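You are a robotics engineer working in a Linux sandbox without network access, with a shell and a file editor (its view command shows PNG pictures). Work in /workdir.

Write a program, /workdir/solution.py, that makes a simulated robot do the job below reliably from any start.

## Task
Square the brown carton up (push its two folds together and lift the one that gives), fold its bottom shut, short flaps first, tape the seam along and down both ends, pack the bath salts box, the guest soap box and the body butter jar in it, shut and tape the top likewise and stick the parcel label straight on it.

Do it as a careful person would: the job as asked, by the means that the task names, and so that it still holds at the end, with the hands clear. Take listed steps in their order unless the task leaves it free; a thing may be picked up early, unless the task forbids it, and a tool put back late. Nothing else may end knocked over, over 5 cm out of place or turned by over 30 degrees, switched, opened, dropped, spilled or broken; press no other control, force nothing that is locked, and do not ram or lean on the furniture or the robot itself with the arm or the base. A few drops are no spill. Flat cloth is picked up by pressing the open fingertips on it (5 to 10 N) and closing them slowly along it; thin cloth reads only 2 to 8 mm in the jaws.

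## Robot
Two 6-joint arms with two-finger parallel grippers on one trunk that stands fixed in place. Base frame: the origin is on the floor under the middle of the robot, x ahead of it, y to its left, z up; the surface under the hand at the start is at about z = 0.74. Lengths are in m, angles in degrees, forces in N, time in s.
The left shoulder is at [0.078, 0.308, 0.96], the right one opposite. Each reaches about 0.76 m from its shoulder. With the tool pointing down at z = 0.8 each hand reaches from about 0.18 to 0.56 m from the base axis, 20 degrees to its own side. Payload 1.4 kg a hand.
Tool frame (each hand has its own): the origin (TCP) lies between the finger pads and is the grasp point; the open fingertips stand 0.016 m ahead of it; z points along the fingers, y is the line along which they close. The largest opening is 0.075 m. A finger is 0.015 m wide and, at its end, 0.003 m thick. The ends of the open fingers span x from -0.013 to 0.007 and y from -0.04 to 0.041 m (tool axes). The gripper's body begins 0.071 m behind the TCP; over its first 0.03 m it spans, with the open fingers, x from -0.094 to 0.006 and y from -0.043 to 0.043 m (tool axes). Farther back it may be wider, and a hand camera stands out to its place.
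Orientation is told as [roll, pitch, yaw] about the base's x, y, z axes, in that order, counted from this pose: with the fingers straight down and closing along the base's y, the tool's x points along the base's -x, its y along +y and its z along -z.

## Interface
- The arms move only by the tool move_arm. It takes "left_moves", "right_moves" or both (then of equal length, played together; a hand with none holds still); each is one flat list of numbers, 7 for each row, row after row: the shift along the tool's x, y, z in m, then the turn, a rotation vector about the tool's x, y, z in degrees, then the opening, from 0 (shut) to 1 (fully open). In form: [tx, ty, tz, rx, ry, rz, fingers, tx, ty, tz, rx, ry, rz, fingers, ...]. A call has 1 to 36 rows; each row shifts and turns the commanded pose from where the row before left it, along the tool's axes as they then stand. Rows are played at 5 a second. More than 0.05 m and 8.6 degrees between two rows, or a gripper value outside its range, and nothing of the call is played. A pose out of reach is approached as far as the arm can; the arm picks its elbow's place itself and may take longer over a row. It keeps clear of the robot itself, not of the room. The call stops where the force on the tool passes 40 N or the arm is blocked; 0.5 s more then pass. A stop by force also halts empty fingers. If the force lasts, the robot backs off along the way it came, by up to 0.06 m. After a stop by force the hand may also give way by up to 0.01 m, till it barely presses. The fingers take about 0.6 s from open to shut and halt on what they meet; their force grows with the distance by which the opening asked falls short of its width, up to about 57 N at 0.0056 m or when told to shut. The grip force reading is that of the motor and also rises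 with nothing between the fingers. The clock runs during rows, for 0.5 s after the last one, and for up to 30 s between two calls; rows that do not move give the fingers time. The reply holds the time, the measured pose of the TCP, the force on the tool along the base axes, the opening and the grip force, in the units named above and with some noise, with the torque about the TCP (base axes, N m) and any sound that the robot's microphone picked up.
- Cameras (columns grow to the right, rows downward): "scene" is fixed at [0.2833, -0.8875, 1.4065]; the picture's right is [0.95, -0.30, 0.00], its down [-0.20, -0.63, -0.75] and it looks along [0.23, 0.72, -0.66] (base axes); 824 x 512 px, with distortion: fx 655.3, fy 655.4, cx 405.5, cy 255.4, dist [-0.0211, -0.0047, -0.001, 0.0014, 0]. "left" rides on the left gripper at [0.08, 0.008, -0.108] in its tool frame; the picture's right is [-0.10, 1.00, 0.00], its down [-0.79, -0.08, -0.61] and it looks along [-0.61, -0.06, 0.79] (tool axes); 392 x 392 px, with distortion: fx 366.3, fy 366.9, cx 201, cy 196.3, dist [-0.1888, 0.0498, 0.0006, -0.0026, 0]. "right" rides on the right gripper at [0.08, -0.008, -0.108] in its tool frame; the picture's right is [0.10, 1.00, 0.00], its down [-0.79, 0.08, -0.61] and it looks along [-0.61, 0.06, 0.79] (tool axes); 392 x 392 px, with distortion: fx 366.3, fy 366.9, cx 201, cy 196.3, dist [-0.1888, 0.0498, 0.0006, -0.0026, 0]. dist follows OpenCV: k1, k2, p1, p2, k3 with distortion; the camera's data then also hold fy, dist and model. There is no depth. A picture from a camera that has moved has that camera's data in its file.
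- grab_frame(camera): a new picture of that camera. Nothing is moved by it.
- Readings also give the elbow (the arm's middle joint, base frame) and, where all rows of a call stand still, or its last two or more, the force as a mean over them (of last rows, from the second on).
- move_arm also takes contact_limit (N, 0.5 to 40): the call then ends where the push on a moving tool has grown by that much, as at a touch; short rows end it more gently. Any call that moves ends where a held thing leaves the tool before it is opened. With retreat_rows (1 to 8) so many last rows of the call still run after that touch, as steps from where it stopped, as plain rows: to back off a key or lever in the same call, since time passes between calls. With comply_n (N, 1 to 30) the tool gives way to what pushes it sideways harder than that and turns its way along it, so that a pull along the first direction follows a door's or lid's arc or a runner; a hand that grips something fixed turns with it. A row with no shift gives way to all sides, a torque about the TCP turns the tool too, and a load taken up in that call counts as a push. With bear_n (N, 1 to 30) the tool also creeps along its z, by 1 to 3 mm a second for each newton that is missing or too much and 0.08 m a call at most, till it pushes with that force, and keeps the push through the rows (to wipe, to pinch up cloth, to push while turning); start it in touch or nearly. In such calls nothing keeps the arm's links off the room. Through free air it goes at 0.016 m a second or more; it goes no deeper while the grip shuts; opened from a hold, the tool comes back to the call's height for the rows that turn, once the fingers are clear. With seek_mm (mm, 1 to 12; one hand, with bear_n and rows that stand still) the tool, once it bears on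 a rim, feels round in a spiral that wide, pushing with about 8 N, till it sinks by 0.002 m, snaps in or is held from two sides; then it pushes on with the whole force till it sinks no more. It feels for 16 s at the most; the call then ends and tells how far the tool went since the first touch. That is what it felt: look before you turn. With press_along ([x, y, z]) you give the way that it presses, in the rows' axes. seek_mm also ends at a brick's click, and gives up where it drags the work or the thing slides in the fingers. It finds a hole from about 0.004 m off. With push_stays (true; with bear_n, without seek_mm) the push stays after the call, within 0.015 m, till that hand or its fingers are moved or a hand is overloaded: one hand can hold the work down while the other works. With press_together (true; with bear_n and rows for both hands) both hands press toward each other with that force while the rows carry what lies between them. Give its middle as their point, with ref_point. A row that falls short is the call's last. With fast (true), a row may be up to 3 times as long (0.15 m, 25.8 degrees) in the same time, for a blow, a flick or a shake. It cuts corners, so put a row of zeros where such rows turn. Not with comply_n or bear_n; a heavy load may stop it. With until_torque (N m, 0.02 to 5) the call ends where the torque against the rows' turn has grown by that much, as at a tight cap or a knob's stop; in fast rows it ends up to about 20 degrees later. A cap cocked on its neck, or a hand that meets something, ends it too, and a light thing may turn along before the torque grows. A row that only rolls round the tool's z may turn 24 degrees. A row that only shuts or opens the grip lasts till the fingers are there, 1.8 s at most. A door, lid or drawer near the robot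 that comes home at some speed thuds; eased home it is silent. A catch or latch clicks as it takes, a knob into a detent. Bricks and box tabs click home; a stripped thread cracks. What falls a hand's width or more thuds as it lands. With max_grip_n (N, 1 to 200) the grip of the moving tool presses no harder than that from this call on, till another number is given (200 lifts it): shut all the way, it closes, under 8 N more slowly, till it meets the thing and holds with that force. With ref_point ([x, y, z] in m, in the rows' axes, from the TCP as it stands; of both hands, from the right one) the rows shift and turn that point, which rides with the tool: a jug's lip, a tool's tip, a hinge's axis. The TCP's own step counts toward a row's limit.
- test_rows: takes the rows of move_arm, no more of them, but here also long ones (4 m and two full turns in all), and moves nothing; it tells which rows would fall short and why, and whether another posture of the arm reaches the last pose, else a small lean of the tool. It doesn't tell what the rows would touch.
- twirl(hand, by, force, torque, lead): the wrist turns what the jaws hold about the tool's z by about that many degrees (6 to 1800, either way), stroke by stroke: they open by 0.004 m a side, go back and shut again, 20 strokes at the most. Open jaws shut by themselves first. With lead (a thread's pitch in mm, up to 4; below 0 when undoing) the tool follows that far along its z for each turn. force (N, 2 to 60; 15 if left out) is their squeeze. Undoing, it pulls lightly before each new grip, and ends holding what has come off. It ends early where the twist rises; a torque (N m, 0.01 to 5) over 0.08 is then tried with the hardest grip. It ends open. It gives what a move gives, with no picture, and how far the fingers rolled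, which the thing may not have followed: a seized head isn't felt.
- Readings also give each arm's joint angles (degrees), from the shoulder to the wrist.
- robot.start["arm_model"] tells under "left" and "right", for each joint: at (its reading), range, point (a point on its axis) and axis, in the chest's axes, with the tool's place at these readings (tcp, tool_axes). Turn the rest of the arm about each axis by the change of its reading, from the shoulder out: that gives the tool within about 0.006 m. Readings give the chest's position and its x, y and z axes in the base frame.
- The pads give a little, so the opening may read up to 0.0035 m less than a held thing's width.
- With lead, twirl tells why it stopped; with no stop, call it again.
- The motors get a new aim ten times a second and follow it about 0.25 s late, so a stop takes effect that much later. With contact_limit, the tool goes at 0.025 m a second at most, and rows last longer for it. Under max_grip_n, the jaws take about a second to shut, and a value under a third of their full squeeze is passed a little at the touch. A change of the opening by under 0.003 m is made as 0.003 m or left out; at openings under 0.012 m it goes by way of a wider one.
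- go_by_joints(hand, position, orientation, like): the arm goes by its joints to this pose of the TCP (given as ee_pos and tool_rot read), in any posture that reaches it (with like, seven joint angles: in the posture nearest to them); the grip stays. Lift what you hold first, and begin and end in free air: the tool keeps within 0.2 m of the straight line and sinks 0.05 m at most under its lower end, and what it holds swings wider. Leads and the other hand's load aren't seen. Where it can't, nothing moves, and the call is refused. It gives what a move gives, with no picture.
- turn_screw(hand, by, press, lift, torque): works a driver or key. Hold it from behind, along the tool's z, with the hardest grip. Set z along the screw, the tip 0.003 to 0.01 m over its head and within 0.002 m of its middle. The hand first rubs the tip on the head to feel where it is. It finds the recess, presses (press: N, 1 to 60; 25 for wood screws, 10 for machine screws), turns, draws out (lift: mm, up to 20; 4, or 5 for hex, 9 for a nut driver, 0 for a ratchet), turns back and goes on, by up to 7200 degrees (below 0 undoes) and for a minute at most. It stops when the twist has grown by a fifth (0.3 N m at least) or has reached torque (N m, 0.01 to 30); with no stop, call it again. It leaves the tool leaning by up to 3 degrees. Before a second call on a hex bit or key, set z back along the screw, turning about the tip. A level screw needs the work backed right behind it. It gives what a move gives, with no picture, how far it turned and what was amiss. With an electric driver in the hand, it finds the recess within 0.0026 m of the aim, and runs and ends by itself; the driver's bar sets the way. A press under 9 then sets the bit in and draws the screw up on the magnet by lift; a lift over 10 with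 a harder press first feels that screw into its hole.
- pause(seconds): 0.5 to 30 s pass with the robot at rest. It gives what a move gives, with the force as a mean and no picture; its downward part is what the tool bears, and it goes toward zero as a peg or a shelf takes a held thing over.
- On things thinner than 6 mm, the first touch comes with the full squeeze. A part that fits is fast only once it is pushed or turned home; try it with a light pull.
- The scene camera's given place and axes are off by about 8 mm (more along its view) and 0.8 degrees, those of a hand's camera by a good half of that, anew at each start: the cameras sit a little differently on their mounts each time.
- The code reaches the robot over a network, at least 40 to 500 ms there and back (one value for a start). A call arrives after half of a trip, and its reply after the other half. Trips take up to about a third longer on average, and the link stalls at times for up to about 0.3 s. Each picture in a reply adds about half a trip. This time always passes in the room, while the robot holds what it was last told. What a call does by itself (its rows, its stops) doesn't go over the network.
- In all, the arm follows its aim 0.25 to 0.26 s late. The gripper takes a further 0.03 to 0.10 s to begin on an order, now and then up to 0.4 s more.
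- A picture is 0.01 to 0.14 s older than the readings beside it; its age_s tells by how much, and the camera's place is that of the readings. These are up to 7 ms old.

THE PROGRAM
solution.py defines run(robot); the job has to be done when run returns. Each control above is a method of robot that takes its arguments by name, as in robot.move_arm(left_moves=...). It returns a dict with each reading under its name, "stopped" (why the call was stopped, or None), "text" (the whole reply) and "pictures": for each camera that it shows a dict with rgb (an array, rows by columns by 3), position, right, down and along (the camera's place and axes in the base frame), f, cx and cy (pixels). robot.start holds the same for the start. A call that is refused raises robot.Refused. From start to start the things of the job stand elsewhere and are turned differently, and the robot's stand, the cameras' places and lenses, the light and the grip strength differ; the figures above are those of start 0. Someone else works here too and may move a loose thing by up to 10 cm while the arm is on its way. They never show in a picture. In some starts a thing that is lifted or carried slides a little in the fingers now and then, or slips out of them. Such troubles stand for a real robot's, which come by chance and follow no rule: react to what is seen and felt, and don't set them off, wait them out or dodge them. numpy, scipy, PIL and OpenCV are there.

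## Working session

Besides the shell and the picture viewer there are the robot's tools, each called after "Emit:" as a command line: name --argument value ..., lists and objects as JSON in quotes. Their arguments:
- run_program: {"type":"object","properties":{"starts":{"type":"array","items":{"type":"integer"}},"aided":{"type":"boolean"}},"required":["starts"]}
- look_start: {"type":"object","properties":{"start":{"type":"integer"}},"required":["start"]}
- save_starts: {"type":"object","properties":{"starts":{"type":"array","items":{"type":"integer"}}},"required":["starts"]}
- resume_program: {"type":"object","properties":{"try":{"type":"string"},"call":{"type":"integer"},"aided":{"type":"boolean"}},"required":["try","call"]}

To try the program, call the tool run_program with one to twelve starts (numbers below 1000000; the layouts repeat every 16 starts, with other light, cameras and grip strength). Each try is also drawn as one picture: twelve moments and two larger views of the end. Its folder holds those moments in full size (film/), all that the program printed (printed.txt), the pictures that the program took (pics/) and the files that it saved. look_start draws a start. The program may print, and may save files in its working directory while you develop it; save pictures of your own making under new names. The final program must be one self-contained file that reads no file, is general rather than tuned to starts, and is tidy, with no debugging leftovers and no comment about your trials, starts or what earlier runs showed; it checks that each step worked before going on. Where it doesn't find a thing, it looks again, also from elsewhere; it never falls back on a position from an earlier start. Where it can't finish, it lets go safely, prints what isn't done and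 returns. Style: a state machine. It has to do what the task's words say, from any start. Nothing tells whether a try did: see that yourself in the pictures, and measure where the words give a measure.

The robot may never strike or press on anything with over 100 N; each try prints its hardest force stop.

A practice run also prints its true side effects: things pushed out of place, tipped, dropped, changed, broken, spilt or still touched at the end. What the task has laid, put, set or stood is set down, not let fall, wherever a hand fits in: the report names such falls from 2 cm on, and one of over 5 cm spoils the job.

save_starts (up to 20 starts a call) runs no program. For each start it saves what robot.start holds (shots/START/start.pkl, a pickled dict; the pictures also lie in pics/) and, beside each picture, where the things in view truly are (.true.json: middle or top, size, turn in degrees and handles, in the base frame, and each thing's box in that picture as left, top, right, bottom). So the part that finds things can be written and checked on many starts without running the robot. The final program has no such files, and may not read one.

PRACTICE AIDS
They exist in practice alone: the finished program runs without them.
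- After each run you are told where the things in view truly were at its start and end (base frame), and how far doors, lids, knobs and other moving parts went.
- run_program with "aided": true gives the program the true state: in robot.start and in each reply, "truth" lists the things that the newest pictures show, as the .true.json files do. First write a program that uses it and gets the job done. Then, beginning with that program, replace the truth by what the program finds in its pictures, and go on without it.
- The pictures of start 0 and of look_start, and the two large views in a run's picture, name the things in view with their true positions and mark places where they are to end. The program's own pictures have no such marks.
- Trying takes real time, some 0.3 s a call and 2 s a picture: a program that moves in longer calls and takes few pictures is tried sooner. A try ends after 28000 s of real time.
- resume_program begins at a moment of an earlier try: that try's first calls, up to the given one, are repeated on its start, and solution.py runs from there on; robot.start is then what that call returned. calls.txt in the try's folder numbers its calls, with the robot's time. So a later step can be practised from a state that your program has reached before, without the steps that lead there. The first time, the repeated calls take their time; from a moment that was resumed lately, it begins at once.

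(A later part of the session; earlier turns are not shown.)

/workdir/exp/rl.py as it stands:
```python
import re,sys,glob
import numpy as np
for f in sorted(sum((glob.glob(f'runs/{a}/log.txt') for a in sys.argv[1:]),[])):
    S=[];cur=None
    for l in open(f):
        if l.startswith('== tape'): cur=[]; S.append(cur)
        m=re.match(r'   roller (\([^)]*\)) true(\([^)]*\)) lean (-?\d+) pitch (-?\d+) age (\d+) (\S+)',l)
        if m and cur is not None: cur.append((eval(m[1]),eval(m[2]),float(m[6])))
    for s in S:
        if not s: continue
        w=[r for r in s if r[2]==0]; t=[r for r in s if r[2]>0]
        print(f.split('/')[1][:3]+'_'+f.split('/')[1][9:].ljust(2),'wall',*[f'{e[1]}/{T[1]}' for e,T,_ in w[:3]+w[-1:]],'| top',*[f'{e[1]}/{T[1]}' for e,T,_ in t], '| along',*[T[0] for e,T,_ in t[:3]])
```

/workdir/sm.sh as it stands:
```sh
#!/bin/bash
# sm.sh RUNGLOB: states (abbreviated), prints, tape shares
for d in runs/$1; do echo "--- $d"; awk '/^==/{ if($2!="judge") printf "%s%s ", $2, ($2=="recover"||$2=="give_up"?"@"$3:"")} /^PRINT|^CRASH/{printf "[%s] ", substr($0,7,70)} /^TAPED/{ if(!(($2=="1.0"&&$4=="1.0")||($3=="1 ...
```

Emit:
run_program --starts '[25,26,28,30,22,29,19,20,23,24]' --aided true

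```text
start 25: the program ran to its end; ended at 1543 s after 896 calls; force stops 0; side effects: none; picture: runs/122_start25/film.png
truly, at the start (base frame, m): brown carton middle [0.407, -0.266, 0.742], turned -83.0 degrees; bath salts box middle [0.49, 0.0, 0.763], turned -90.0 degrees; brown carton inside top [0.363, -0.272, 0.828], turned -83.0 degrees; guest soap box middle [0.395, 0.042, 0.759], turned -90.0 degrees; body butter jar middle [0.395, -0.055, 0.764], turned -90.0 degrees; parcel label middle [0.618, 0.006, 0.815], turned -109.0 degrees; brown carton left bottom flap middle [0.314, -0.243, 0.749], turned to 0.0 degrees (shut 90.0, open 0.0); brown carton front bottom flap middle [0.314, -0.278, 0.742], turned to 0.0 degrees (shut 90.0, open 0.0); brown carton left wall middle [0.403, -0.232, 0.749], turned to 2.0 degrees (shut 90.0, open 0.0); brown carton left top flap middle [0.492, -0.221, 0.749], turned to 0.0 degrees (shut 90.0, open 0.0); brown carton front top flap middle [0.5, -0.255, 0.742], turned to 0.0 degrees (shut 90.0, open 0.0); brown carton back bottom flap middle [0.335, -0.447, 0.752], turned to 0.0 degrees (shut 90.0, open 0.0); brown carton back wall middle [0.428, -0.435, 0.752], turned to 178.0 degrees (shut 90.0, open 0.0); brown carton back top flap middle [0.521, -0.423, 0.752], turned to 0.0 degrees (shut 90.0, open 0.0); toiletries tray middle [0.44, 0.0, 0.745], turned -90.0 degrees
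truly, at the end (base frame, m): brown carton middle [0.395, -0.252, 0.792], turned 91.0 degrees; parcel label middle [0.446, -0.25, 0.845], turned 179.0 degrees; brown carton left top flap middle [0.483, -0.33, 0.839], turned to 89.9 degrees (shut 90.0, open 0.0); brown carton front top flap middle [0.438, -0.251, 0.843], turned to 90.2 degrees (shut 90.0, open 0.0); brown carton left wall middle [0.483, -0.373, 0.792], turned to 90.4 degrees (shut 90.0, open 0.0); brown carton back top flap middle [0.525, -0.251, 0.843], turned to 89.6 degrees (shut 90.0, open 0.0); brown carton right top flap middle [0.48, -0.173, 0.839], turned to 89.9 degrees (shut 90.0, open 0.0); brown carton back wall middle [0.568, -0.251, 0.792], turned to 89.6 degrees (shut 90.0, open 0.0); brown carton right wall middle [0.48, -0.129, 0.792], turned to 90.4 degrees (shut 90.0, open 0.0); blue tape gun middle [0.446, -0.638, 0.769], turned 23.0 degrees
truly, parts that move: brown carton left bottom flap turns from 90 (shut) to 0 (open) degrees: 0 at the start, 0 to 107 on the way, 89.7 at the end; brown carton front bottom flap turns from 90 (shut) to 0 (open) degrees: 0 at the start, -2.1 to 90.3 on the way, 90 at the end; brown carton left wall turns from 90 (shut) to 0 (open) degrees: 2 at the start, 2 to 135 on the way, 90.4 at the end; brown carton left top flap turns from 90 (shut) to 0 (open) degrees: 0 at the start, 0 to 108.9 on the way, 89.9 at the end; brown carton front top flap turns from 90 (shut) to 0 (open) degrees: 0 at the start, -1.1 to 90.3 on the way, 90.2 at the end; brown carton back bottom flap turns from 90 (shut) to 0 (open) degrees: 0 at the start, -4 to 90.3 on the way, 90 at the end; brown carton back wall turns from 90 (shut) to 0 (open) degrees: 178 at the start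, 45 to 178 on the way, 89.6 at the end; brown carton back top flap turns from 90 (shut) to 0 (open) degrees: 0 at the start, -0.2 to 89.9 on the way, 89.6 at the end
tape: stopped in row 4 (right hand): the held thing left the tool; the commanded pose is now the

start 26: the program ran to its end; ended at 1974 s after 1151 calls; force stops 0; side effects: none; picture: runs/122_start26/film.png
truly, at the start (base frame, m): brown carton middle [0.408, -0.124, 0.742], turned -81.0 degrees; bath salts box middle [0.49, 0.15, 0.763], turned -90.0 degrees; brown carton inside top [0.364, -0.131, 0.829], turned -81.0 degrees; guest soap box middle [0.395, 0.192, 0.759], turned -90.0 degrees; body butter jar middle [0.395, 0.095, 0.764], turned -90.0 degrees; parcel label middle [0.63, 0.138, 0.815], turned -90.0 degrees; brown carton left bottom flap middle [0.314, -0.104, 0.749], turned to 0.1 degrees (shut 90.0, open 0.0); brown carton front bottom flap middle [0.316, -0.139, 0.742], turned to -0.0 degrees (shut 90.0, open 0.0); brown carton left wall middle [0.403, -0.089, 0.749], turned to 2.0 degrees (shut 90.0, open 0.0); brown carton back bottom flap middle [0.344, -0.307, 0.752], turned to 0.1 degrees (shut 90.0, open 0.0); brown carton left top flap middle [0.491, -0.075, 0.749], turned to 0.1 degrees (shut 90.0, open 0.0); toiletries tray middle [0.44, 0.15, 0.745], turned -90.0 degrees; brown carton back wall middle [0.436, -0.292, 0.752], turned to 178.0 degrees (shut 90.0, open 0.0); brown carton front top flap middle [0.501, -0.109, 0.742], turned to -0.0 degrees (shut 90.0, open 0.0); brown carton right bottom flap middle [0.353, -0.341, 0.745], turned to -0.1 degrees (shut 90.0, open 0.0); brown carton right wall middle [0.442, -0.326, 0.745],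 turned to 2.0 degrees (shut 90.0, open 0.0)
truly, at the end (base frame, m): brown carton middle [0.539, -0.139, 0.792], turned -90.0 degrees; parcel label middle [0.414, -0.143, 0.845], turned -179.0 degrees; brown carton right top flap middle [0.452, -0.217, 0.839], turned to 90.0 degrees (shut 90.0, open 0.0); brown carton right wall middle [0.452, -0.261, 0.792], turned to 90.0 degrees (shut 90.0, open 0.0); brown carton back top flap middle [0.409, -0.139, 0.843], turned to 90.3 degrees (shut 90.0, open 0.0); brown carton front top flap middle [0.496, -0.139, 0.843], turned to 90.2 degrees (shut 90.0, open 0.0); brown carton back wall middle [0.365, -0.139, 0.792], turned to 90.0 degrees (shut 90.0, open 0.0); blue tape gun middle [0.494, -0.563, 0.769], turned 27.0 degrees; toiletries tray middle [0.44, 0.15, 0.745], turned -90.0 degrees; brown carton left top flap middle [0.452, -0.06, 0.839], turned to 90.0 degrees (shut 90.0, open 0.0); brown carton left wall middle [0.452, -0.017, 0.792], turned to 90.0 degrees (shut 90.0, open 0.0)
truly, parts that move: brown carton left bottom flap turns from 90 (shut) to 0 (open) degrees: 0.1 at the start, 0.1 to 99.9 on the way, 89.7 at the end; brown carton front bottom flap turns from 90 (shut) to 0 (open) degrees: -0 at the start, -1.8 to 90.3 on the way, 90 at the end; brown carton left wall turns from 90 (shut) to 0 (open) degrees: 2 at the start, 2 to 135 on the way, 90 at the end; brown carton back bottom flap turns from 90 (shut) to 0 (open) degrees: 0.1 at the start, -6.4 to 90.3 on the way, 90 at the end; brown carton left top flap turns from 90 (shut) to 0 (open) degrees: 0.1 at the start, 0.1 to 107.5 on the way, 90 at the end; brown carton back wall turns from 90 (shut) to 0 (open) degrees: 178 at the start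, 45 to 178 on the way, 90 at the end; brown carton front top flap turns from 90 (shut) to 0 (open) degrees: -0 at the start, -1.2 to 90.3 on the way, 90.2 at the end; brown carton right bottom flap turns from 90 (shut) to 0 (open) degrees: -0.1 at the start, -0.1 to 109.7 on the way, 89.7 at the end
tape: stopped in row 24 (right hand): the held thing left the tool; the commanded pose is now th
tape: stopped in row 4 (right hand): the held thing left the tool; the commanded pose is now the
tape: a long flap has escaped the fingers

start 28: the program ran to its end; ended at 1841 s after 998 calls; force stops 0; side effects: none; picture: runs/122_start28/film.png
truly, at the start (base frame, m): brown carton middle [0.433, -0.267, 0.742], turned -82.0 degrees; bath salts box middle [0.49, 0.0, 0.763], turned -90.0 degrees; brown carton inside top [0.389, -0.274, 0.828], turned -82.0 degrees; guest soap box middle [0.395, 0.042, 0.759], turned -90.0 degrees; body butter jar middle [0.395, -0.055, 0.764], turned -90.0 degrees; parcel label middle [0.601, -0.024, 0.815], turned -92.0 degrees; brown carton left bottom flap middle [0.339, -0.246, 0.749], turned to 0.0 degrees (shut 90.0, open 0.0); brown carton front bottom flap middle [0.34, -0.281, 0.742], turned to 0.0 degrees (shut 90.0, open 0.0); brown carton left wall middle [0.428, -0.233, 0.749], turned to 2.0 degrees (shut 90.0, open 0.0); brown carton back bottom flap middle [0.365, -0.449, 0.752], turned to 0.0 degrees (shut 90.0, open 0.0); brown carton back wall middle [0.458, -0.436, 0.752], turned to 178.0 degrees (shut 90.0, open 0.0); brown carton left top flap middle [0.517, -0.22, 0.749], turned to 0.0 degrees (shut 90.0, open 0.0); brown carton front top flap middle [0.526, -0.254, 0.742], turned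 to 0.0 degrees (shut 90.0, open 0.0); brown carton right bottom flap middle [0.374, -0.483, 0.745], turned to -0.0 degrees (shut 90.0, open 0.0); brown carton right wall middle [0.463, -0.471, 0.745], turned to 2.0 degrees (shut 90.0, open 0.0); brown carton back top flap middle [0.55, -0.422, 0.752], turned to 0.0 degrees (shut 90.0, open 0.0)
truly, at the end (base frame, m): brown carton middle [0.551, -0.285, 0.792], turned -88.0 degrees; parcel label middle [0.425, -0.29, 0.845], turned -178.0 degrees; brown carton back top flap middle [0.421, -0.29, 0.843], turned to 90.2 degrees (shut 90.0, open 0.0); brown carton right top flap middle [0.468, -0.367, 0.839], turned to 89.9 degrees (shut 90.0, open 0.0); brown carton front top flap middle [0.508, -0.287, 0.843], turned to 90.1 degrees (shut 90.0, open 0.0); brown carton back wall middle [0.377, -0.292, 0.792], turned to 89.7 degrees (shut 90.0, open 0.0); brown carton right wall middle [0.469, -0.41, 0.792], turned to 90.3 degrees (shut 90.0, open 0.0); brown carton left top flap middle [0.461, -0.21, 0.839], turned to 89.9 degrees (shut 90.0, open 0.0); brown carton left wall middle [0.459, -0.167, 0.792], turned to 90.3 degrees (shut 90.0, open 0.0); blue tape gun middle [0.487, -0.706, 0.769], turned 18.0 degrees; teal parts tray middle [0.46, -0.44, 0.604], turned -90.0 degrees; carton leaflet middle [0.775, -0.345, 0.873], turned -88.0 degrees
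truly, parts that move: brown carton left bottom flap turns from 90 (shut) to 0 (open) degrees: 0 at the start, 0 to 103.6 on the way, 89.7 at the end; brown carton front bottom flap turns from 90 (shut) to 0 (open) degrees: 0 at the start, -2.2 to 90.3 on the way, 90 at the end; brown carton left wall turns from 90 (shut) to 0 (open) degrees: 2 at the start, 2 to 135 on the way, 90.3 at the end; brown carton back bottom flap turns from 90 (shut) to 0 (open) degrees: 0 at the start, -4.2 to 90.3 on the way, 90 at the end; brown carton back wall turns from 90 (shut) to 0 (open) degrees: 178 at the start, 45 to 178 on the way, 89.7 at the end; brown carton left top flap turns from 90 (shut) to 0 (open) degrees: 0 at the start, 0 to 109.5 on the way, 89.9 at the end; brown carton front top flap turns from 90 (shut) to 0 (open) degrees: 0 at the start, -2.6 to 90.3 on the way, 90.1 at the end; brown carton right bottom flap turns from 90 (shut) to 0 (open) degrees: -0 at the start, -0 to 109.6 on the way, 89.7 at the end

start 30: the program ran to its end; ended at 2005 s after 1010 calls; force stops 0; side effects: none; picture: runs/122_start30/film.png
truly, at the start (base frame, m): brown carton middle [0.51, -0.205, 0.742], turned -90.0 degrees; bath salts box middle [0.54, 0.05, 0.763], turned -90.0 degrees; brown carton inside top [0.465, -0.205, 0.828], turned -90.0 degrees; guest soap box middle [0.445, 0.092, 0.759], turned -90.0 degrees; body butter jar middle [0.445, -0.005, 0.764], turned -90.0 degrees; parcel label middle [0.684, 0.02, 0.815], turned -90.0 degrees; brown carton front bottom flap middle [0.416, -0.205, 0.742], turned to 0.0 degrees (shut 90.0, open 0.0); brown carton left bottom flap middle [0.42, -0.17, 0.749], turned to 0.0 degrees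 (shut 90.0, open 0.0); brown carton back bottom flap middle [0.416, -0.375, 0.752], turned to 0.0 degrees (shut 90.0, open 0.0); brown carton left wall middle [0.51, -0.17, 0.749], turned to 2.0 degrees (shut 90.0, open 0.0); brown carton back wall middle [0.51, -0.375, 0.752], turned to 178.0 degrees (shut 90.0, open 0.0); brown carton left top flap middle [0.6, -0.17, 0.749], turned to 0.0 degrees (shut 90.0, open 0.0); brown carton front top flap middle [0.604, -0.205, 0.742], turned to 0.0 degrees (shut 90.0, open 0.0); brown carton back top flap middle [0.604, -0.375, 0.752], turned to 0.0 degrees (shut 90.0, open 0.0); toiletries tray middle [0.49, 0.05, 0.745], turned -90.0 degrees
truly, at the end (base frame, m): brown carton middle [0.531, -0.23, 0.792], turned -90.0 degrees; parcel label middle [0.404, -0.229, 0.845], turned 179.0 degrees; brown carton right top flap middle [0.444, -0.309, 0.839], turned to 89.8 degrees (shut 90.0, open 0.0); brown carton back top flap middle [0.4, -0.231, 0.843], turned to 90.1 degrees (shut 90.0, open 0.0); brown carton right wall middle [0.444, -0.353, 0.792], turned to 89.9 degrees (shut 90.0, open 0.0); brown carton front top flap middle [0.487, -0.23, 0.843], turned to 90.1 degrees (shut 90.0, open 0.0); brown carton back wall middle [0.357, -0.231, 0.792], turned to 90.1 degrees (shut 90.0, open 0.0); brown carton left top flap middle [0.443, -0.152, 0.839], turned to 89.8 degrees (shut 90.0, open 0.0); brown carton left wall middle [0.443, -0.109, 0.792], turned to 89.9 degrees (shut 90.0, open 0.0); blue tape gun middle [0.536, -0.616, 0.769], turned 1.0 degrees; toiletries tray middle [0.49, 0.05, 0.745], turned -90.0 degrees
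truly, parts that move: brown carton front bottom flap turns from 90 (shut) to 0 (open) degrees: 0 at the start, -0.6 to 90.3 on the way, 90 at the end; brown carton left bottom flap turns from 90 (shut) to 0 (open) degrees: 0 at the start, 0 to 108.3 on the way, 89.7 at the end; brown carton back bottom flap turns from 90 (shut) to 0 (open) degrees: 0 at the start, -8.5 to 90.3 on the way, 90 at the end; brown carton left wall turns from 90 (shut) to 0 (open) degrees: 2 at the start, 2 to 135 on the way, 89.9 at the end; brown carton back wall turns from 90 (shut) to 0 (open) degrees: 178 at the start, 45 to 178 on the way, 90.1 at the end; brown carton left top flap turns from 90 (shut) to 0 (open) degrees: 0 at the start, 0 to 110.1 on the way, 89.8 at the end; brown carton front top flap turns from 90 (shut) to 0 (open) degrees: 0 at the start, -0.9 to 90.3 on the way, 90.1 at the end; brown carton back top flap turns from 90 (shut) to 0 (open) degrees: 0 at the start, 0 to 90.3 on the way, 90.1 at the end

start 22: the program ran to its end; ended at 2221 s after 1125 calls; force stops 0; side effects: none; picture: runs/122_start22/film.png
truly, at the start (base frame, m): brown carton middle [0.374, -0.185, 0.742], turned -92.0 degrees; bath salts box middle [0.44, 0.097, 0.763], turned -87.0 degrees; brown carton inside top [0.33, -0.183, 0.828], turned -92.0 degrees; guest soap box middle [0.343, 0.133, 0.759], turned -87.0 degrees; body butter jar middle [0.349, 0.036, 0.764], turned -87.0 degrees; parcel label middle [0.562, 0.106, 0.815], turned -91.0 degrees; brown carton front bottom flap middle [0.28, -0.182, 0.742], turned to 0.0 degrees (shut 90.0, open 0.0); toiletries tray middle [0.39, 0.094, 0.745], turned -87.0 degrees; brown carton left bottom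 flap middle [0.285, -0.147, 0.749], turned to 0.0 degrees (shut 90.0, open 0.0); brown carton left wall middle [0.375, -0.15, 0.749], turned to 2.0 degrees (shut 90.0, open 0.0); brown carton back bottom flap middle [0.276, -0.352, 0.752], turned to 0.0 degrees (shut 90.0, open 0.0); brown carton back wall middle [0.369, -0.355, 0.752], turned to 178.0 degrees (shut 90.0, open 0.0); brown carton front top flap middle [0.468, -0.187, 0.742], turned to 0.0 degrees (shut 90.0, open 0.0); brown carton left top flap middle [0.465, -0.152, 0.749], turned to 0.0 degrees (shut 90.0, open 0.0); brown carton back top flap middle [0.463, -0.357, 0.752], turned to 0.0 degrees (shut 90.0, open 0.0); label feeder middle [0.588, 0.105, 0.777], turned -91.0 degrees
truly, at the end (base frame, m): brown carton middle [0.529, -0.194, 0.792], turned -87.0 degrees; parcel label middle [0.403, -0.205, 0.845], turned -178.0 degrees; brown carton right top flap middle [0.447, -0.277, 0.839], turned to 89.9 degrees (shut 90.0, open 0.0); brown carton right wall middle [0.449, -0.32, 0.792], turned to 89.9 degrees (shut 90.0, open 0.0); brown carton back top flap middle [0.399, -0.201, 0.843], turned to 90.2 degrees (shut 90.0, open 0.0); brown carton front top flap middle [0.486, -0.196, 0.843], turned to 90.1 degrees (shut 90.0, open 0.0); brown carton back wall middle [0.356, -0.204, 0.792], turned to 90.1 degrees (shut 90.0, open 0.0); brown carton left top flap middle [0.438, -0.12, 0.839], turned to 89.9 degrees (shut 90.0, open 0.0); blue tape gun middle [0.448, -0.588, 0.769], turned -6.0 degrees; brown carton left wall middle [0.435, -0.077, 0.792], turned to 89.9 degrees (shut 90.0, open 0.0); toiletries tray middle [0.392, 0.094, 0.745], turned -86.0 degrees; label feeder middle [0.588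, 0.105, 0.777], turned -91.0 degrees
truly, parts that move: brown carton front bottom flap turns from 90 (shut) to 0 (open) degrees: 0 at the start, -3.4 to 90.3 on the way, 90 at the end; brown carton left bottom flap turns from 90 (shut) to 0 (open) degrees: 0 at the start, -6 to 110.5 on the way, 89.7 at the end; brown carton left wall turns from 90 (shut) to 0 (open) degrees: 2 at the start, 2 to 135 on the way, 89.9 at the end; brown carton back bottom flap turns from 90 (shut) to 0 (open) degrees: 0 at the start, -4.3 to 90.3 on the way, 90 at the end; brown carton back wall turns from 90 (shut) to 0 (open) degrees: 178 at the start, 45 to 178 on the way, 90.1 at the end; brown carton front top flap turns from 90 (shut) to 0 (open) degrees: 0 at the start, -6.8 to 90.3 on the way, 90.1 at the end; brown carton left top flap turns from 90 (shut) to 0 (open) degrees: 0 at the start, -0.2 to 111.2 on the way, 89.9 at the end; brown carton back top flap turns from 90 (shut) to 0 (open) degrees: 0 at the start, -3.3 to 90.2 on the way, 90.2 at the end
pack: stopped in row 4 (left hand): the held thing left the tool; the commanded pose is now the 
tape: stopped in row 4 (right hand): the held thing left the tool; the commanded pose is now the

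start 29: the program ran to its end; ended at 2317 s after 1158 calls; force stops 0; side effects: none; picture: runs/122_start29/film.png
truly, at the start (base frame, m): bath salts box middle [0.559, -0.007, 0.763], turned -87.0 degrees; brown carton inside top [0.494, -0.288, 0.828], turned -82.0 degrees; guest soap box middle [0.462, 0.031, 0.759], turned -87.0 degrees; body butter jar middle [0.466, -0.066, 0.764], turned -87.0 degrees; parcel label middle [0.676, -0.039, 0.815], turned -87.0 degrees; brown carton left bottom flap middle [0.444, -0.259, 0.749], turned to 0.0 degrees (shut 90.0, open 0.0); brown carton front bottom flap middle [0.445, -0.295, 0.742], turned to 0.0 degrees (shut 90.0, open 0.0); brown carton left wall middle [0.533, -0.247, 0.749], turned to 2.0 degrees (shut 90.0, open 0.0); brown carton back bottom flap middle [0.469, -0.463, 0.752], turned to 0.0 degrees (shut 90.0, open 0.0); toiletries tray middle [0.509, -0.009, 0.745], turned -87.0 degrees; brown carton left top flap middle [0.622, -0.234, 0.749], turned to 0.0 degrees (shut 90.0, open 0.0); brown carton right bottom flap middle [0.477, -0.497, 0.745], turned to -0.0 degrees (shut 90.0, open 0.0); brown carton front top flap middle [0.631, -0.269, 0.742], turned to 0.0 degrees (shut 90.0, open 0.0); brown carton back wall middle [0.562, -0.45, 0.752], turned to 178.0 degrees (shut 90.0, open 0.0); brown carton right wall middle [0.567, -0.485, 0.745], turned to 2.0 degrees (shut 90.0, open 0.0); brown carton back top flap middle [0.655, -0.437, 0.752], turned to 0.0 degrees (shut 90.0, open 0.0)
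truly, at the end (base frame, m): brown carton middle [0.56, -0.293, 0.792], turned -90.0 degrees; parcel label middle [0.435, -0.295, 0.845], turned 180.0 degrees; brown carton back top flap middle [0.43, -0.292, 0.843], turned to 90.2 degrees (shut 90.0, open 0.0); brown carton right top flap middle [0.474, -0.371, 0.839], turned to 89.9 degrees (shut 90.0, open 0.0); brown carton back wall middle [0.387, -0.292, 0.792], turned to 89.7 degrees (shut 90.0, open 0.0); brown carton right wall middle [0.473, -0.414, 0.792], turned to 90.3 degrees (shut 90.0, open 0.0); brown carton front top flap middle [0.517, -0.293, 0.843], turned to 90.0 degrees (shut 90.0, open 0.0); brown carton left top flap middle [0.473, -0.214, 0.839], turned to 89.9 degrees (shut 90.0, open 0.0); brown carton left wall middle [0.473, -0.171, 0.792], turned to 90.3 degrees (shut 90.0, open 0.0); blue tape gun middle [0.48, -0.667, 0.769], turned 36.0 degrees
truly, parts that move: brown carton left bottom flap turns from 90 (shut) to 0 (open) degrees: 0 at the start, 0 to 104.9 on the way, 89.7 at the end; brown carton front bottom flap turns from 90 (shut) to 0 (open) degrees: 0 at the start, -0.9 to 90.3 on the way, 90 at the end; brown carton left wall turns from 90 (shut) to 0 (open) degrees: 2 at the start, 2 to 135 on the way, 90.3 at the end; brown carton back bottom flap turns from 90 (shut) to 0 (open) degrees: 0 at the start, -2.6 to 90.3 on the way, 90 at the end; brown carton left top flap turns from 90 (shut) to 0 (open) degrees: 0 at the start, 0 to 113 on the way, 89.9 at the end; brown carton right bottom flap turns from 90 (shut) to 0 (open) degrees: -0 at the start, -0 to 111.5 on the way, 89.7 at the end; brown carton front top flap turns from 90 (shut) to 0 (open) degrees: 0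 at the start, -1 to 90.3 on the way, 90 at the end; brown carton back wall turns from 90 (shut) to 0 (open) degrees: 178 at the start, 45 to 178 on the way, 89.7 at the end
tape: the gun is out of reach
tape: the gun has been moved
pack: the jar has been moved

start 19: the program ran to its end; ended at 1831 s after 1032 calls; force stops 0; side effects: none; picture: runs/122_start19/film.png
truly, at the start (base frame, m): brown carton middle [0.46, -0.155, 0.742], turned -90.0 degrees; bath salts box middle [0.473, 0.073, 0.763], turned -156.0 degrees; brown carton inside top [0.415, -0.155, 0.828], turned -90.0 degrees; guest soap box middle [0.473, 0.177, 0.759], turned -156.0 degrees; body butter jar middle [0.384, 0.138, 0.764], turned -156.0 degrees; parcel label middle [0.634, 0.07, 0.815], turned -90.0 degrees; brown carton left bottom flap middle [0.37, -0.12, 0.749], turned to 0.0 degrees (shut 90.0, open 0.0); brown carton front bottom flap middle [0.366, -0.155, 0.742], turned to 0.0 degrees (shut 90.0, open 0.0); brown carton left wall middle [0.46, -0.12, 0.749], turned to 2.0 degrees (shut 90.0, open 0.0); brown carton back bottom flap middle [0.366, -0.325, 0.752], turned to 0.0 degrees (shut 90.0, open 0.0); brown carton right bottom flap middle [0.37, -0.36, 0.745], turned to -0.0 degrees (shut 90.0, open 0.0); brown carton back wall middle [0.46, -0.325, 0.752], turned to 178.0 degrees (shut 90.0, open 0.0); brown carton left top flap middle [0.55, -0.12, 0.749], turned to 0.0 degrees (shut 90.0, open 0.0); brown carton right wall middle [0.46, -0.36, 0.745], turned to 2.0 degrees (shut 90.0, open 0.0); brown carton front top flap middle [0.554, -0.155, 0.742], turned to 0.0 degrees (shut 90.0, open 0.0); brown carton back top flap middle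 [0.554, -0.325, 0.752], turned to 0.0 degrees (shut 90.0, open 0.0)
truly, at the end (base frame, m): brown carton middle [0.539, -0.197, 0.792], turned -86.0 degrees; parcel label middle [0.416, -0.206, 0.845], turned -176.0 degrees; brown carton right top flap middle [0.458, -0.282, 0.839], turned to 89.8 degrees (shut 90.0, open 0.0); brown carton back top flap middle [0.409, -0.207, 0.843], turned to 90.0 degrees (shut 90.0, open 0.0); brown carton right wall middle [0.462, -0.325, 0.792], turned to 89.9 degrees (shut 90.0, open 0.0); brown carton front top flap middle [0.496, -0.2, 0.843], turned to 90.1 degrees (shut 90.0, open 0.0); brown carton back wall middle [0.366, -0.21, 0.792], turned to 90.1 degrees (shut 90.0, open 0.0); brown carton left top flap middle [0.446, -0.125, 0.839], turned to 89.8 degrees (shut 90.0, open 0.0); blue tape gun middle [0.491, -0.573, 0.769], turned 0.0 degrees; brown carton left wall middle [0.443, -0.082, 0.792], turned to 89.9 degrees (shut 90.0, open 0.0); toiletries tray middle [0.453, 0.119, 0.745], turned -156.0 degrees
truly, parts that move: brown carton left bottom flap turns from 90 (shut) to 0 (open) degrees: 0 at the start, -0.5 to 101.9 on the way, 89.7 at the end; brown carton front bottom flap turns from 90 (shut) to 0 (open) degrees: 0 at the start, -4.2 to 90.3 on the way, 90 at the end; brown carton left wall turns from 90 (shut) to 0 (open) degrees: 2 at the start, 2 to 135 on the way, 89.9 at the end; brown carton back bottom flap turns from 90 (shut) to 0 (open) degrees: 0 at the start, -8.7 to 90.3 on the way, 90 at the end; brown carton right bottom flap turns from 90 (shut) to 0 (open) degrees: -0 at the start, -0 to 106.6 on the way, 89.7 at the end; brown carton back wall turns from 90 (shut) to 0 (open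) degrees: 178 at the start, 45 to 178 on the way, 90.1 at the end; brown carton left top flap turns from 90 (shut) to 0 (open) degrees: 0 at the start, 0 to 106.3 on the way, 89.8 at the end; brown carton right wall turns from 90 (shut) to 0 (open) degrees: 2 at the start, 2 to 135 on the way, 89.9 at the end

start 20: the program ran to its end; ended at 1856 s after 1022 calls; force stops 0; side effects: none; picture: runs/122_start20/film.png
truly, at the start (base frame, m): brown carton middle [0.441, -0.114, 0.742], turned -81.0 degrees; bath salts box middle [0.49, 0.15, 0.763], turned -90.0 degrees; brown carton inside top [0.397, -0.121, 0.828], turned -81.0 degrees; guest soap box middle [0.395, 0.192, 0.759], turned -90.0 degrees; parcel label middle [0.612, 0.14, 0.815], turned -99.0 degrees; brown carton front bottom flap middle [0.348, -0.129, 0.742], turned to 0.0 degrees (shut 90.0, open 0.0); brown carton left bottom flap middle [0.346, -0.094, 0.749], turned to 0.0 degrees (shut 90.0, open 0.0); brown carton back bottom flap middle [0.376, -0.297, 0.752], turned to 0.0 degrees (shut 90.0, open 0.0); brown carton left wall middle [0.435, -0.079, 0.749], turned to 2.0 degrees (shut 90.0, open 0.0); brown carton back wall middle [0.468, -0.281, 0.752], turned to 178.0 degrees (shut 90.0, open 0.0); brown carton right bottom flap middle [0.385, -0.331, 0.745], turned to -0.0 degrees (shut 90.0, open 0.0); brown carton right wall middle [0.474, -0.316, 0.745], turned to 2.0 degrees (shut 90.0, open 0.0); brown carton front top flap middle [0.533, -0.098, 0.742], turned to 0.0 degrees (shut 90.0, open 0.0); brown carton left top flap middle [0.524, -0.064, 0.749], turned to 0.0 degrees (shut 90.0, open 0.0); brown carton back top flap middle [0.561, -0.266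, 0.752], turned to 0.0 degrees (shut 90.0, open 0.0); brown carton right top flap middle [0.563, -0.301, 0.745], turned to -0.0 degrees (shut 90.0, open 0.0)
truly, at the end (base frame, m): brown carton middle [0.553, -0.13, 0.792], turned -86.0 degrees; parcel label middle [0.425, -0.141, 0.845], turned -178.0 degrees; brown carton right top flap middle [0.472, -0.215, 0.839], turned to 89.9 degrees (shut 90.0, open 0.0); brown carton right wall middle [0.475, -0.258, 0.792], turned to 89.8 degrees (shut 90.0, open 0.0); blue tape gun middle [0.459, -0.49, 0.769], turned -1.0 degrees; brown carton back top flap middle [0.423, -0.139, 0.843], turned to 90.2 degrees (shut 90.0, open 0.0); brown carton back wall middle [0.38, -0.142, 0.792], turned to 90.2 degrees (shut 90.0, open 0.0); brown carton front top flap middle [0.51, -0.133, 0.843], turned to 90.1 degrees (shut 90.0, open 0.0); toiletries tray middle [0.44, 0.15, 0.745], turned -90.0 degrees; brown carton left top flap middle [0.462, -0.058, 0.839], turned to 89.9 degrees (shut 90.0, open 0.0); brown carton left wall middle [0.458, -0.015, 0.792], turned to 89.8 degrees (shut 90.0, open 0.0); label feeder middle [0.637, 0.137, 0.777], turned -99.0 degrees
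truly, parts that move: brown carton front bottom flap turns from 90 (shut) to 0 (open) degrees: 0 at the start, -5.5 to 90.3 on the way, 90 at the end; brown carton left bottom flap turns from 90 (shut) to 0 (open) degrees: 0 at the start, 0 to 101.1 on the way, 89.7 at the end; brown carton back bottom flap turns from 90 (shut) to 0 (open) degrees: 0 at the start, -6.1 to 90.3 on the way, 90 at the end; brown carton left wall turns from 90 (shut) to 0 (open) degrees: 2 at the start, 2 to 135 on the way, 89.8 at the end; brown carton back wall turns from 90 (shut) to 0 (open) degrees: 178 at the start, 45 to 178 on the way, 90.2 at the end; brown carton right bottom flap turns from 90 (shut) to 0 (open) degrees: -0 at the start, -0 to 107.3 on the way, 89.7 at the end; brown carton right wall turns from 90 (shut) to 0 (open) degrees: 2 at the start, 2 to 135 on the way, 89.8 at the end; brown carton front top flap turns from 90 (shut) to 0 (open) degrees: 0 at the start, -2.1 to 90.3 on the way, 90.1 at the end

start 23: the program ran to its end; ended at 2035 s after 998 calls; force stops 0; side effects: none; picture: runs/122_start23/film.png
truly, at the start (base frame, m): brown carton middle [0.41, -0.155, 0.742], turned -90.0 degrees; bath salts box middle [0.416, 0.141, 0.763], turned -5.0 degrees; brown carton inside top [0.365, -0.155, 0.828], turned -90.0 degrees; guest soap box middle [0.366, 0.05, 0.759], turned -5.0 degrees; body butter jar middle [0.463, 0.042, 0.764], turned -5.0 degrees; parcel label middle [0.584, 0.07, 0.815], turned -90.0 degrees; brown carton left bottom flap middle [0.32, -0.12, 0.749], turned to 0.0 degrees (shut 90.0, open 0.0); brown carton front bottom flap middle [0.316, -0.155, 0.742], turned to 0.0 degrees (shut 90.0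, open 0.0); brown carton left wall middle [0.41, -0.12, 0.749], turned to 2.0 degrees (shut 90.0, open 0.0); toiletries tray middle [0.412, 0.091, 0.745], turned -5.0 degrees; brown carton back bottom flap middle [0.316, -0.325, 0.752], turned to 0.0 degrees (shut 90.0, open 0.0); brown carton left top flap middle [0.5, -0.12, 0.749], turned to 0.0 degrees (shut 90.0, open 0.0); brown carton front top flap middle [0.504, -0.155, 0.742], turned to 0.0 degrees (shut 90.0, open 0.0); brown carton back wall middle [0.41, -0.325, 0.752], turned to 178.0 degrees (shut 90.0, open 0.0); brown carton right bottom flap middle [0.32, -0.36, 0.745], turned to -0.0 degrees (shut 90.0, open 0.0); brown carton right wall middle [0.41, -0.36, 0.745], turned to 2.0 degrees (shut 90.0, open 0.0)
truly, at the end (base frame, m): brown carton middle [0.531, -0.201, 0.792], turned -88.0 degrees; parcel label middle [0.406, -0.206, 0.845], turned -179.0 degrees; brown carton right top flap middle [0.447, -0.282, 0.839], turned to 89.8 degrees (shut 90.0, open 0.0); brown carton right wall middle [0.448, -0.325, 0.792], turned to 90.0 degrees (shut 90.0, open 0.0); brown carton back top flap middle [0.401, -0.204, 0.843], turned to 90.1 degrees (shut 90.0, open 0.0); brown carton front top flap middle [0.488, -0.202, 0.843], turned to 90.1 degrees (shut 90.0, open 0.0); brown carton back wall middle [0.358, -0.205, 0.792], turned to 90.0 degrees (shut 90.0, open 0.0); brown carton left top flap middle [0.442, -0.124, 0.839], turned to 89.8 degrees (shut 90.0, open 0.0); blue tape gun middle [0.44, -0.568, 0.769], turned 0.0 degrees; brown carton left wall middle [0.441, -0.081, 0.792], turned to 90.0 degrees (shut 90.0, open 0.0); toiletries tray middle [0.412, 0.093, 0.745], turned -4.0 degrees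; carton leaflet middle [0.72, -0.24, 0.873], turned -90.0 degrees
truly, parts that move: brown carton left bottom flap turns from 90 (shut) to 0 (open) degrees: 0 at the start, -0.5 to 104.3 on the way, 89.7 at the end; brown carton front bottom flap turns from 90 (shut) to 0 (open) degrees: 0 at the start, -3.5 to 90.3 on the way, 90 at the end; brown carton left wall turns from 90 (shut) to 0 (open) degrees: 2 at the start, 2 to 135 on the way, 90 at the end; brown carton back bottom flap turns from 90 (shut) to 0 (open) degrees: 0 at the start, -8.7 to 90.3 on the way, 90 at the end; brown carton left top flap turns from 90 (shut) to 0 (open) degrees: 0 at the start, 0 to 107.6 on the way, 89.8 at the end; brown carton front top flap turns from 90 (shut) to 0 (open) degrees: 0 at the start, -2.2 to 90.3 on the way, 90.1 at the end; brown carton back wall turns from 90 (shut) to 0 (open) degrees: 178 at the start, 45 to 178 on the way, 90 at the end; brown carton right bottom flap turns from 90 (shut) to 0 (open) degrees: -0 at the start, -0 to 106.7 on the way, 89.7 at the end

start 24: the program ran to its end; ended at 1802 s after 1072 calls; force stops 0; side effects: none; picture: runs/122_start24/film.png
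truly, at the start (base frame, m): brown carton middle [0.489, -0.187, 0.742], turned -89.0 degrees; bath salts box middle [0.554, 0.103, 0.763], turned -86.0 degrees; brown carton inside top [0.445, -0.187, 0.828], turned -89.0 degrees; guest soap box middle [0.457, 0.139, 0.759], turned -86.0 degrees; body butter jar middle [0.463, 0.042, 0.764], turned -86.0 degrees; parcel label middle [0.664, 0.054, 0.815], turned -90.0 degrees; brown carton left bottom flap middle [0.399, -0.153, 0.749], turned to 0.0 degrees (shut 90.0, open 0.0); brown carton front bottom flap middle [0.395, -0.188, 0.742], turned to 0.0 degrees (shut 90.0, open 0.0); toiletries tray middle [0.504, 0.1, 0.745], turned -86.0 degrees; brown carton back bottom flap middle [0.398, -0.358, 0.752], turned to 0.0 degrees (shut 90.0, open 0.0); brown carton left wall middle [0.488, -0.151, 0.749], turned to 2.0 degrees (shut 90.0, open 0.0); brown carton right bottom flap middle [0.403, -0.393, 0.745], turned to -0.0 degrees (shut 90.0, open 0.0); brown carton back wall middle [0.492, -0.356, 0.752], turned to 178.0 degrees (shut 90.0, open 0.0); brown carton left top flap middle [0.578, -0.15, 0.749], turned to 0.0 degrees (shut 90.0, open 0.0); brown carton right wall middle [0.493, -0.392, 0.745], turned to 2.0 degrees (shut 90.0, open 0.0); brown carton front top flap middle [0.583, -0.185, 0.742], turned to 0.0 degrees (shut 90.0, open 0.0)
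truly, at the end (base frame, m): brown carton middle [0.565, -0.189, 0.792], turned -87.0 degrees; parcel label middle [0.443, -0.195, 0.845], turned -177.0 degrees; brown carton right top flap middle [0.482, -0.271, 0.839], turned to 89.8 degrees (shut 90.0, open 0.0); brown carton back top flap middle [0.434, -0.195, 0.843], turned to 90.1 degrees (shut 90.0, open 0.0); brown carton right wall middle [0.484, -0.314, 0.792], turned to 90.2 degrees (shut 90.0, open 0.0); brown carton back wall middle [0.391, -0.197, 0.792], turned to 89.8 degrees (shut 90.0, open 0.0); brown carton front top flap middle [0.522, -0.191, 0.843], turned to 90.1 degrees (shut 90.0, open 0.0); brown carton left top flap middle [0.474, -0.114, 0.839], turned to 89.8 degrees (shut 90.0, open 0.0); blue tape gun middle [0.532, -0.552, 0.769], turned 11.0 degrees; brown carton left wall middle [0.472, -0.071, 0.792], turned to 90.2 degrees (shut 90.0, open 0.0); toiletries tray middle [0.514, 0.103, 0.745], turned -87.0 degrees
truly, parts that move: brown carton left bottom flap turns from 90 (shut) to 0 (open) degrees: 0 at the start, 0 to 110.6 on the way, 89.7 at the end; brown carton front bottom flap turns from 90 (shut) to 0 (open) degrees: 0 at the start, -1.8 to 90.3 on the way, 90 at the end; brown carton back bottom flap turns from 90 (shut) to 0 (open) degrees: 0 at the start, -11 to 90.3 on the way, 90 at the end; brown carton left wall turns from 90 (shut) to 0 (open) degrees: 2 at the start, 2 to 135 on the way, 90.2 at the end; brown carton right bottom flap turns from 90 (shut) to 0 (open) degrees: -0 at the start, -0.1 to 107.2 on the way, 89.7 at the end; brown carton back wall turns from 90 (shut) to 0 (open) degrees: 178 at the start, 45 to 178 on the way, 89.8 at the end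; brown carton left top flap turns from 90 (shut) to 0 (open) degrees: 0 at the start, 0 to 110.1 on the way, 89.8 at the end; brown carton right wall turns from 90 (shut) to 0 (open) degrees: 2 at the start, 2 to 135 on the way, 90.2 at the end
```

```bash
cd /workdir && ./sm.sh "122*" | cut -c1-420; for d in runs/122*; do echo $d $(grep -E "^END" $d/log.txt) $(grep "^IN " $d/log.txt | tail -1); done | cut -c10-200
```

```text
--- runs/122_start19
survey square stand FLAPS tape TAPE turn_over PACK6 pack pack shift FLAPS TAPE FIN END label(0,-37,2) yaw-0.0 tilt0(2,2)
--- runs/122_start20
survey square stand FLAPS tape TAPE turn_over PACK6 pack pack shift FLAPS tape spin spin {0.54 1.0 0.17} tape FIN END label(2,-42,2) yaw-2.0 tilt0(1,2)
--- runs/122_start22
survey square stand FLAPS tape TAPE turn_over pack pack pack pack pack [pack: stopped in row 4 (left hand): the held thing left the tool; the ] recover@550 pack pack pack shift spread FLAPS tape [tape: stopped in row 4 (right hand): the held thing left the tool; the] recover@787 TAPE FIN END label(4,-40,2) yaw-1.0 tilt0(2,2)
--- runs/122_start23
survey square stand FLAPS tape TAPE turn_over PACK6 pack shift FLAPS TAPE FIN END label(2,-39,2) yaw-1.0 tilt0(2,2)
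--- runs/122_start24
survey square stand shift FLAPS tape TAPE turn_over PACK6 pack pack pack shift FLAPS TAPE FIN END label(0,-35,2) yaw0.0 tilt0(2,2)
--- runs/122_start25
survey square stand shift FLAPS TAPE turn_over PACK6 shift FLAPS tape [tape: stopped in row 4 (right hand): the held thing left the tool; the] recover@703 tape return_gun label press_label finish END label(-2,-35,2) yaw-2.0 tilt0(2,3)
--- runs/122_start26
survey square stand short_flaps shift far_flap near_flap tape [tape: stopped in row 24 (right hand): the held thing left the tool; th] recover@311 spin spin tape tape [tape: stopped in row 4 (right hand): the held thing left the tool; the] recover@409 tape [tape: a long flap has escaped the fingers] recover@471 tape turn_over PACK6 pack pack shift FLAPS tape spin spin {0.54 1.0 0.17} tape FIN END label(4,-38,2) yaw1.
--- runs/122_start28
survey square stand FLAPS tape tape TAPE turn_over PACK6 shift FLAPS TAPE FIN END label(0,-39,2) yaw0.0 tilt0(2,2)
--- runs/122_start29
survey square stand FLAPS tape [tape: the gun is out of reach] recover@240 tape [tape: the gun has been moved] recover@270 tape tape {0.69 0.38 1.0} tape TAPE turn_over pack [pack: the jar has been moved] recover@612 PACK6 pack shift FLAPS tape spin spin {0.54 1.0 0.17} tape FIN END label(3,-39,2) yaw0.0 tilt0(2,2)
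--- runs/122_start30
survey square stand FLAPS tape TAPE turn_over PACK6 pack shift FLAPS tape spin spin {0.54 1.0 0.83} tape FIN END label(-2,-40,2) yaw-1.0 tilt0(2,2)
start19 END label(0,-37,2) yaw-0.0 tilt0(2,2) IN salts(1,39,26)t0 soap(-43,-35,22)t0 jar(45,-34,27)t0
start20 END label(2,-42,2) yaw-2.0 tilt0(1,2) IN salts(-1,40,26)t0 soap(-40,-37,22)t0 jar(43,-35,27)t0
start22 END label(4,-40,2) yaw-1.0 tilt0(2,2) IN salts(-1,42,26)t0 soap(-37,-34,22)t0 jar(47,-34,27)t0
start23 END label(2,-39,2) yaw-1.0 tilt0(2,2) IN salts(2,37,26)t0 soap(-41,-36,22)t0 jar(44,-35,27)t0
start24 END label(0,-35,2) yaw0.0 tilt0(2,2) IN salts(-4,40,26)t0 soap(-47,-35,22)t0 jar(44,-33,27)t0
start25 END label(-2,-35,2) yaw-2.0 tilt0(2,3) IN salts(-1,43,26)t0 soap(-45,-36,22)t0 jar(33,-33,27)t9
start26 END label(4,-38,2) yaw1.0 tilt0(1,2) IN salts(-4,45,26)t0 soap(-47,-36,22)t0 jar(44,-35,27)t0
start28 END label(0,-39,2) yaw0.0 tilt0(2,2) IN salts(-4,49,26)t0 soap(-40,-37,22)t0 jar(42,-36,27)t0
start29 END label(3,-39,2) yaw0.0 tilt0(2,2) IN salts(-1,41,26)t0 soap(-44,-37,22)t0 jar(50,-34,27)t0
start30 END label(-2,-40,2) yaw-1.0 tilt0(2,2) IN salts(3,44,26)t0 soap(-47,-35,22)t0 jar(47,-37,27)t0
```

```bash
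cd /workdir && grep -h "TAPED\|INHAND" runs/122*/log.txt | awk '/TAPED/{t[$2" "$3" "$4]++} /INHAND/{s=s" "$2"/"$3} END{for(k in t)print t[k],k; print s}' | sort -rn | head -30 | cut -c1-600; python3 exp/rl.py "122*" | awk '{m=0; for(i=9;i<=14;i++){split($i,a,"/"); v=a[2]<0?-a[2]:a[2]; if(v>m)m=v}; printf "%s ",m} END{print ""}'
```

```text
28 1.0 1.0 1.0
19 1.0 0.54 1.0
16 0.54 1.0 0.0
3 0.54 1.0 0.17
1 1.0 0.77 1.0
1 1.0 0.62 1.0
1 0.69 0.38 1.0
1 0.62 1.0 0.0
1 0.54 1.0 0.83
 0.4/2 -1.6/-4 0.3/3 0.6/2 -1.1/-8 -0.7/-3 1.6/1 1.4/3 0.2/-6 3.1/7 -0.6/-5 0.0/-4 -1.3/-4 -0.7/-8 0.1/-4 -0.2/-6 -0.7/-1 0.6/5 -0.8/1 -0.0/2 0.7/5 0.8/0 -0.3/0 -0.4/7 1.1/4 0.6/5 1.4/4 -1.0/-4 0.3/0 -0.7/-2 0.5/-5 -0.5/-10 -0.8/-11 -0.7/-10 -0.7/-4 1.0/-3 -1.0/-5 -0.0/-3 0.3/0 1.4/-2
4 6 8 7 12 5 7 6 6 7 10 5 8 3 8 7 1 6 3 5 9 7 4 3 5 6 3 8 6 6 5 17 4 4 2 5 6 7 6 5 
```

```bash
cd /workdir && grep -l "TAPED 1.0 0.77\|TAPED 1.0 0.62" runs/122*/log.txt; for s in 25 26; do grep -v "^#\|roller\|CONFIRM\|gunwidth" runs/122_start$s/log.txt | awk '/near_flap/{c++} c=='$((s==25?2:1))'' | grep -v "^== judge" | cut -c1-110 | head -$((s==25?26:50)); echo; done
```

```text
runs/122_start25/log.txt
== near_flap 661 t=1167
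CARTON up(474,-259,-90,89)(46,88,44,86) 512 0.85 miss(2,0,0,0)(2,1,1,-1)
== tape 688 t=1210
SEE gun 0 (2,-3,5) [0.93 1.  ] miss(2,0,1) tilt0
PRINT tape: stopped in row 4 (right hand): the held thing left the tool; the commanded pose is now the measure
== recover 703 t=1233
CARTON up(474,-260,-90,90)(46,87,43,87) 412 0.87 miss(2,-1,0,1)(1,0,0,0)
== tape 714 t=1248
SEE gun 0 (-53,-38,0) [0.86 0.88] miss(1,3,-1) tilt0
SEE gun 0 (1,-3,1) [0.91 0.9 ] miss(2,-1,0) tilt0
HELD up(473,-269,-88,91)(48,84,50,89) 36 0.4 miss(1,-10,2,1)(-43,-6,-35,-1)
INHAND -0.3 0 [0.85 0.48]
CARTON up(474,-258,-90,90)(90,90,90,90) 263 0.73 miss(2,0,0,1)(0,0,0,0)
TAPED 1.0 0.77 1.0
== return_gun 794 t=1382
SEE gun 0 (2,-4,5) [0.92 0.94] miss(2,-2,1) tilt0
CARTON up(474,-258,-90,90)(90,90,90,90) 242 0.78 miss(2,0,-1,1)(0,0,0,0)
TAPED 1.0 0.62 1.0
== label 811 t=1406
SEE label 0 (1,1,0) [1.   0.64] miss(0,1,0) tilt0
pitch (10, -1) 0.019200000000000002
HANG (-6,-7) (1,14) [1. 1.] label(14,-41,85) yaw0.0 tilt35(55,115)
OVER label(4,-36,38) yaw-1.0 tilt35(8,68)
== press_label 852 t=1476
CARTON up(474,-258,-90,90)(90,90,90,90) 142 0.69 miss(2,0,0,1)(0,0,0,0)
== finish 894 t=1540

== near_flap 223 t=414
CARTON legs(451,-107,-90,90)(44,86,39,88) 539 0.78 miss(2,1,0,0)(1,0,0,1)
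== tape 250 t=463
SEE gun 0 (-1,0,-1) [0.97 1.  ] miss(-1,0,0) tilt0
HELD legs(451,-108,-90,90)(51,86,46,90) 86 0.53 miss(2,0,0,0)(-39,-4,-42,0)
INHAND -0.4 7 [0.79 0.53]
PRINT tape: stopped in row 24 (right hand): the held thing left the tool; the commanded pose is now the measur
== recover 311 t=561
CARTON legs(452,-106,-89,90)(90,90,90,90) 362 0.78 miss(2,1,1,-1)(0,0,0,0)
TAPED 1.0 0.54 1.0
== spin 324 t=580
CARTON legs(454,-133,-15,90)(90,90,90,90) 359 0.78 miss(2,0,0,0)(0,0,0,0)
== spin 345 t=625
CARTON legs(459,-133,-94,90)(90,90,90,90) 363 0.73 miss(1,0,0,0)(0,0,0,0)
TAPED 0.54 1.0 0.0
== tape 371 t=675
SEE gun 0 (-23,-8,-32) [0.92 0.81] miss(1,-1,0) tilt0
SEE gun 0 (1,-4,2) [0.81 0.79] miss(2,-5,2) tilt0
move_gun 0 12 0 (0,-22,0) (371,-615,27)
== tape 394 t=723
SEE gun 0 (5,-1,0) [0.96 0.91] miss(1,-2,0) tilt0
PRINT tape: stopped in row 4 (right hand): the held thing left the tool; the commanded pose is now the measure
== recover 409 t=745
CARTON legs(459,-132,-93,90)(90,90,90,90) 346 0.79 miss(2,1,1,-1)(0,0,0,0)
TAPED 0.54 1.0 0.0
== tape 427 t=776
SEE gun 0 (-78,-67,2) [0.9  0.73] miss(0,-2,0) tilt0
SEE gun 0 (0,0,0) [0.87 0.71] miss(0,-2,0) tilt0
HELD legs(460,-133,-93,93)(-13,81,60,39) 157 0.64 miss(-1,0,1,3)(-103,-9,-30,-51)
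PRINT tape: a long flap has escaped the fingers
== recover 471 t=848
CARTON legs(461,-134,-94,89)(90,90,90,90) 324 0.77 miss(1,0,0,-1)(0,0,0,0)
TAPED 0.54 1.0 0.0
== tape 494 t=898
SEE gun 0 (8,2,1) [0.93 0.93] miss(1,-2,0) tilt0
HELD legs(463,-135,-94,90)(90,90,90,90) 139 0.68 miss(-1,-1,0,0)(0,0,0,0)
INHAND 1.1 4 [0.84 0.42]
CARTON legs(464,-132,-93,90)(90,90,90,90) 390 0.83 miss(1,1,1,-1)(0,0,0,0)
TAPED 1.0 1.0 1.0
== turn_over 563 t=1003
gap -0.001710463382087045
CARTON up(451,-231,-90,90)(1,0,0,-1) 541 0.77 miss(1,0,0,0)(0,0,0,-1)
== pack 590 t=1048
SEE jar 0 (0,-1,0) [1.   0.78] miss(0,-1,0) tilt0
rooms jar (-4,1,7,6,-1,-7,-13,-18,-26,-14,-2,8,-1,-13,-24) (-5,5,-90) direct 14
width 0.0486
== pack 613 t=1091
SEE jar 0 (-3,2,90) [1.   0.54] miss(1,2,0) tilt0
CARTON up(448,-230,-89,90)(1,-1,-1,-2) 502 0.79 miss(2,0,0,0)(1,-1,-1,-1)
IN salts(-381,51,23)t0 soap(-425,-43,19)t0 jar(44,-34,27)t0
```

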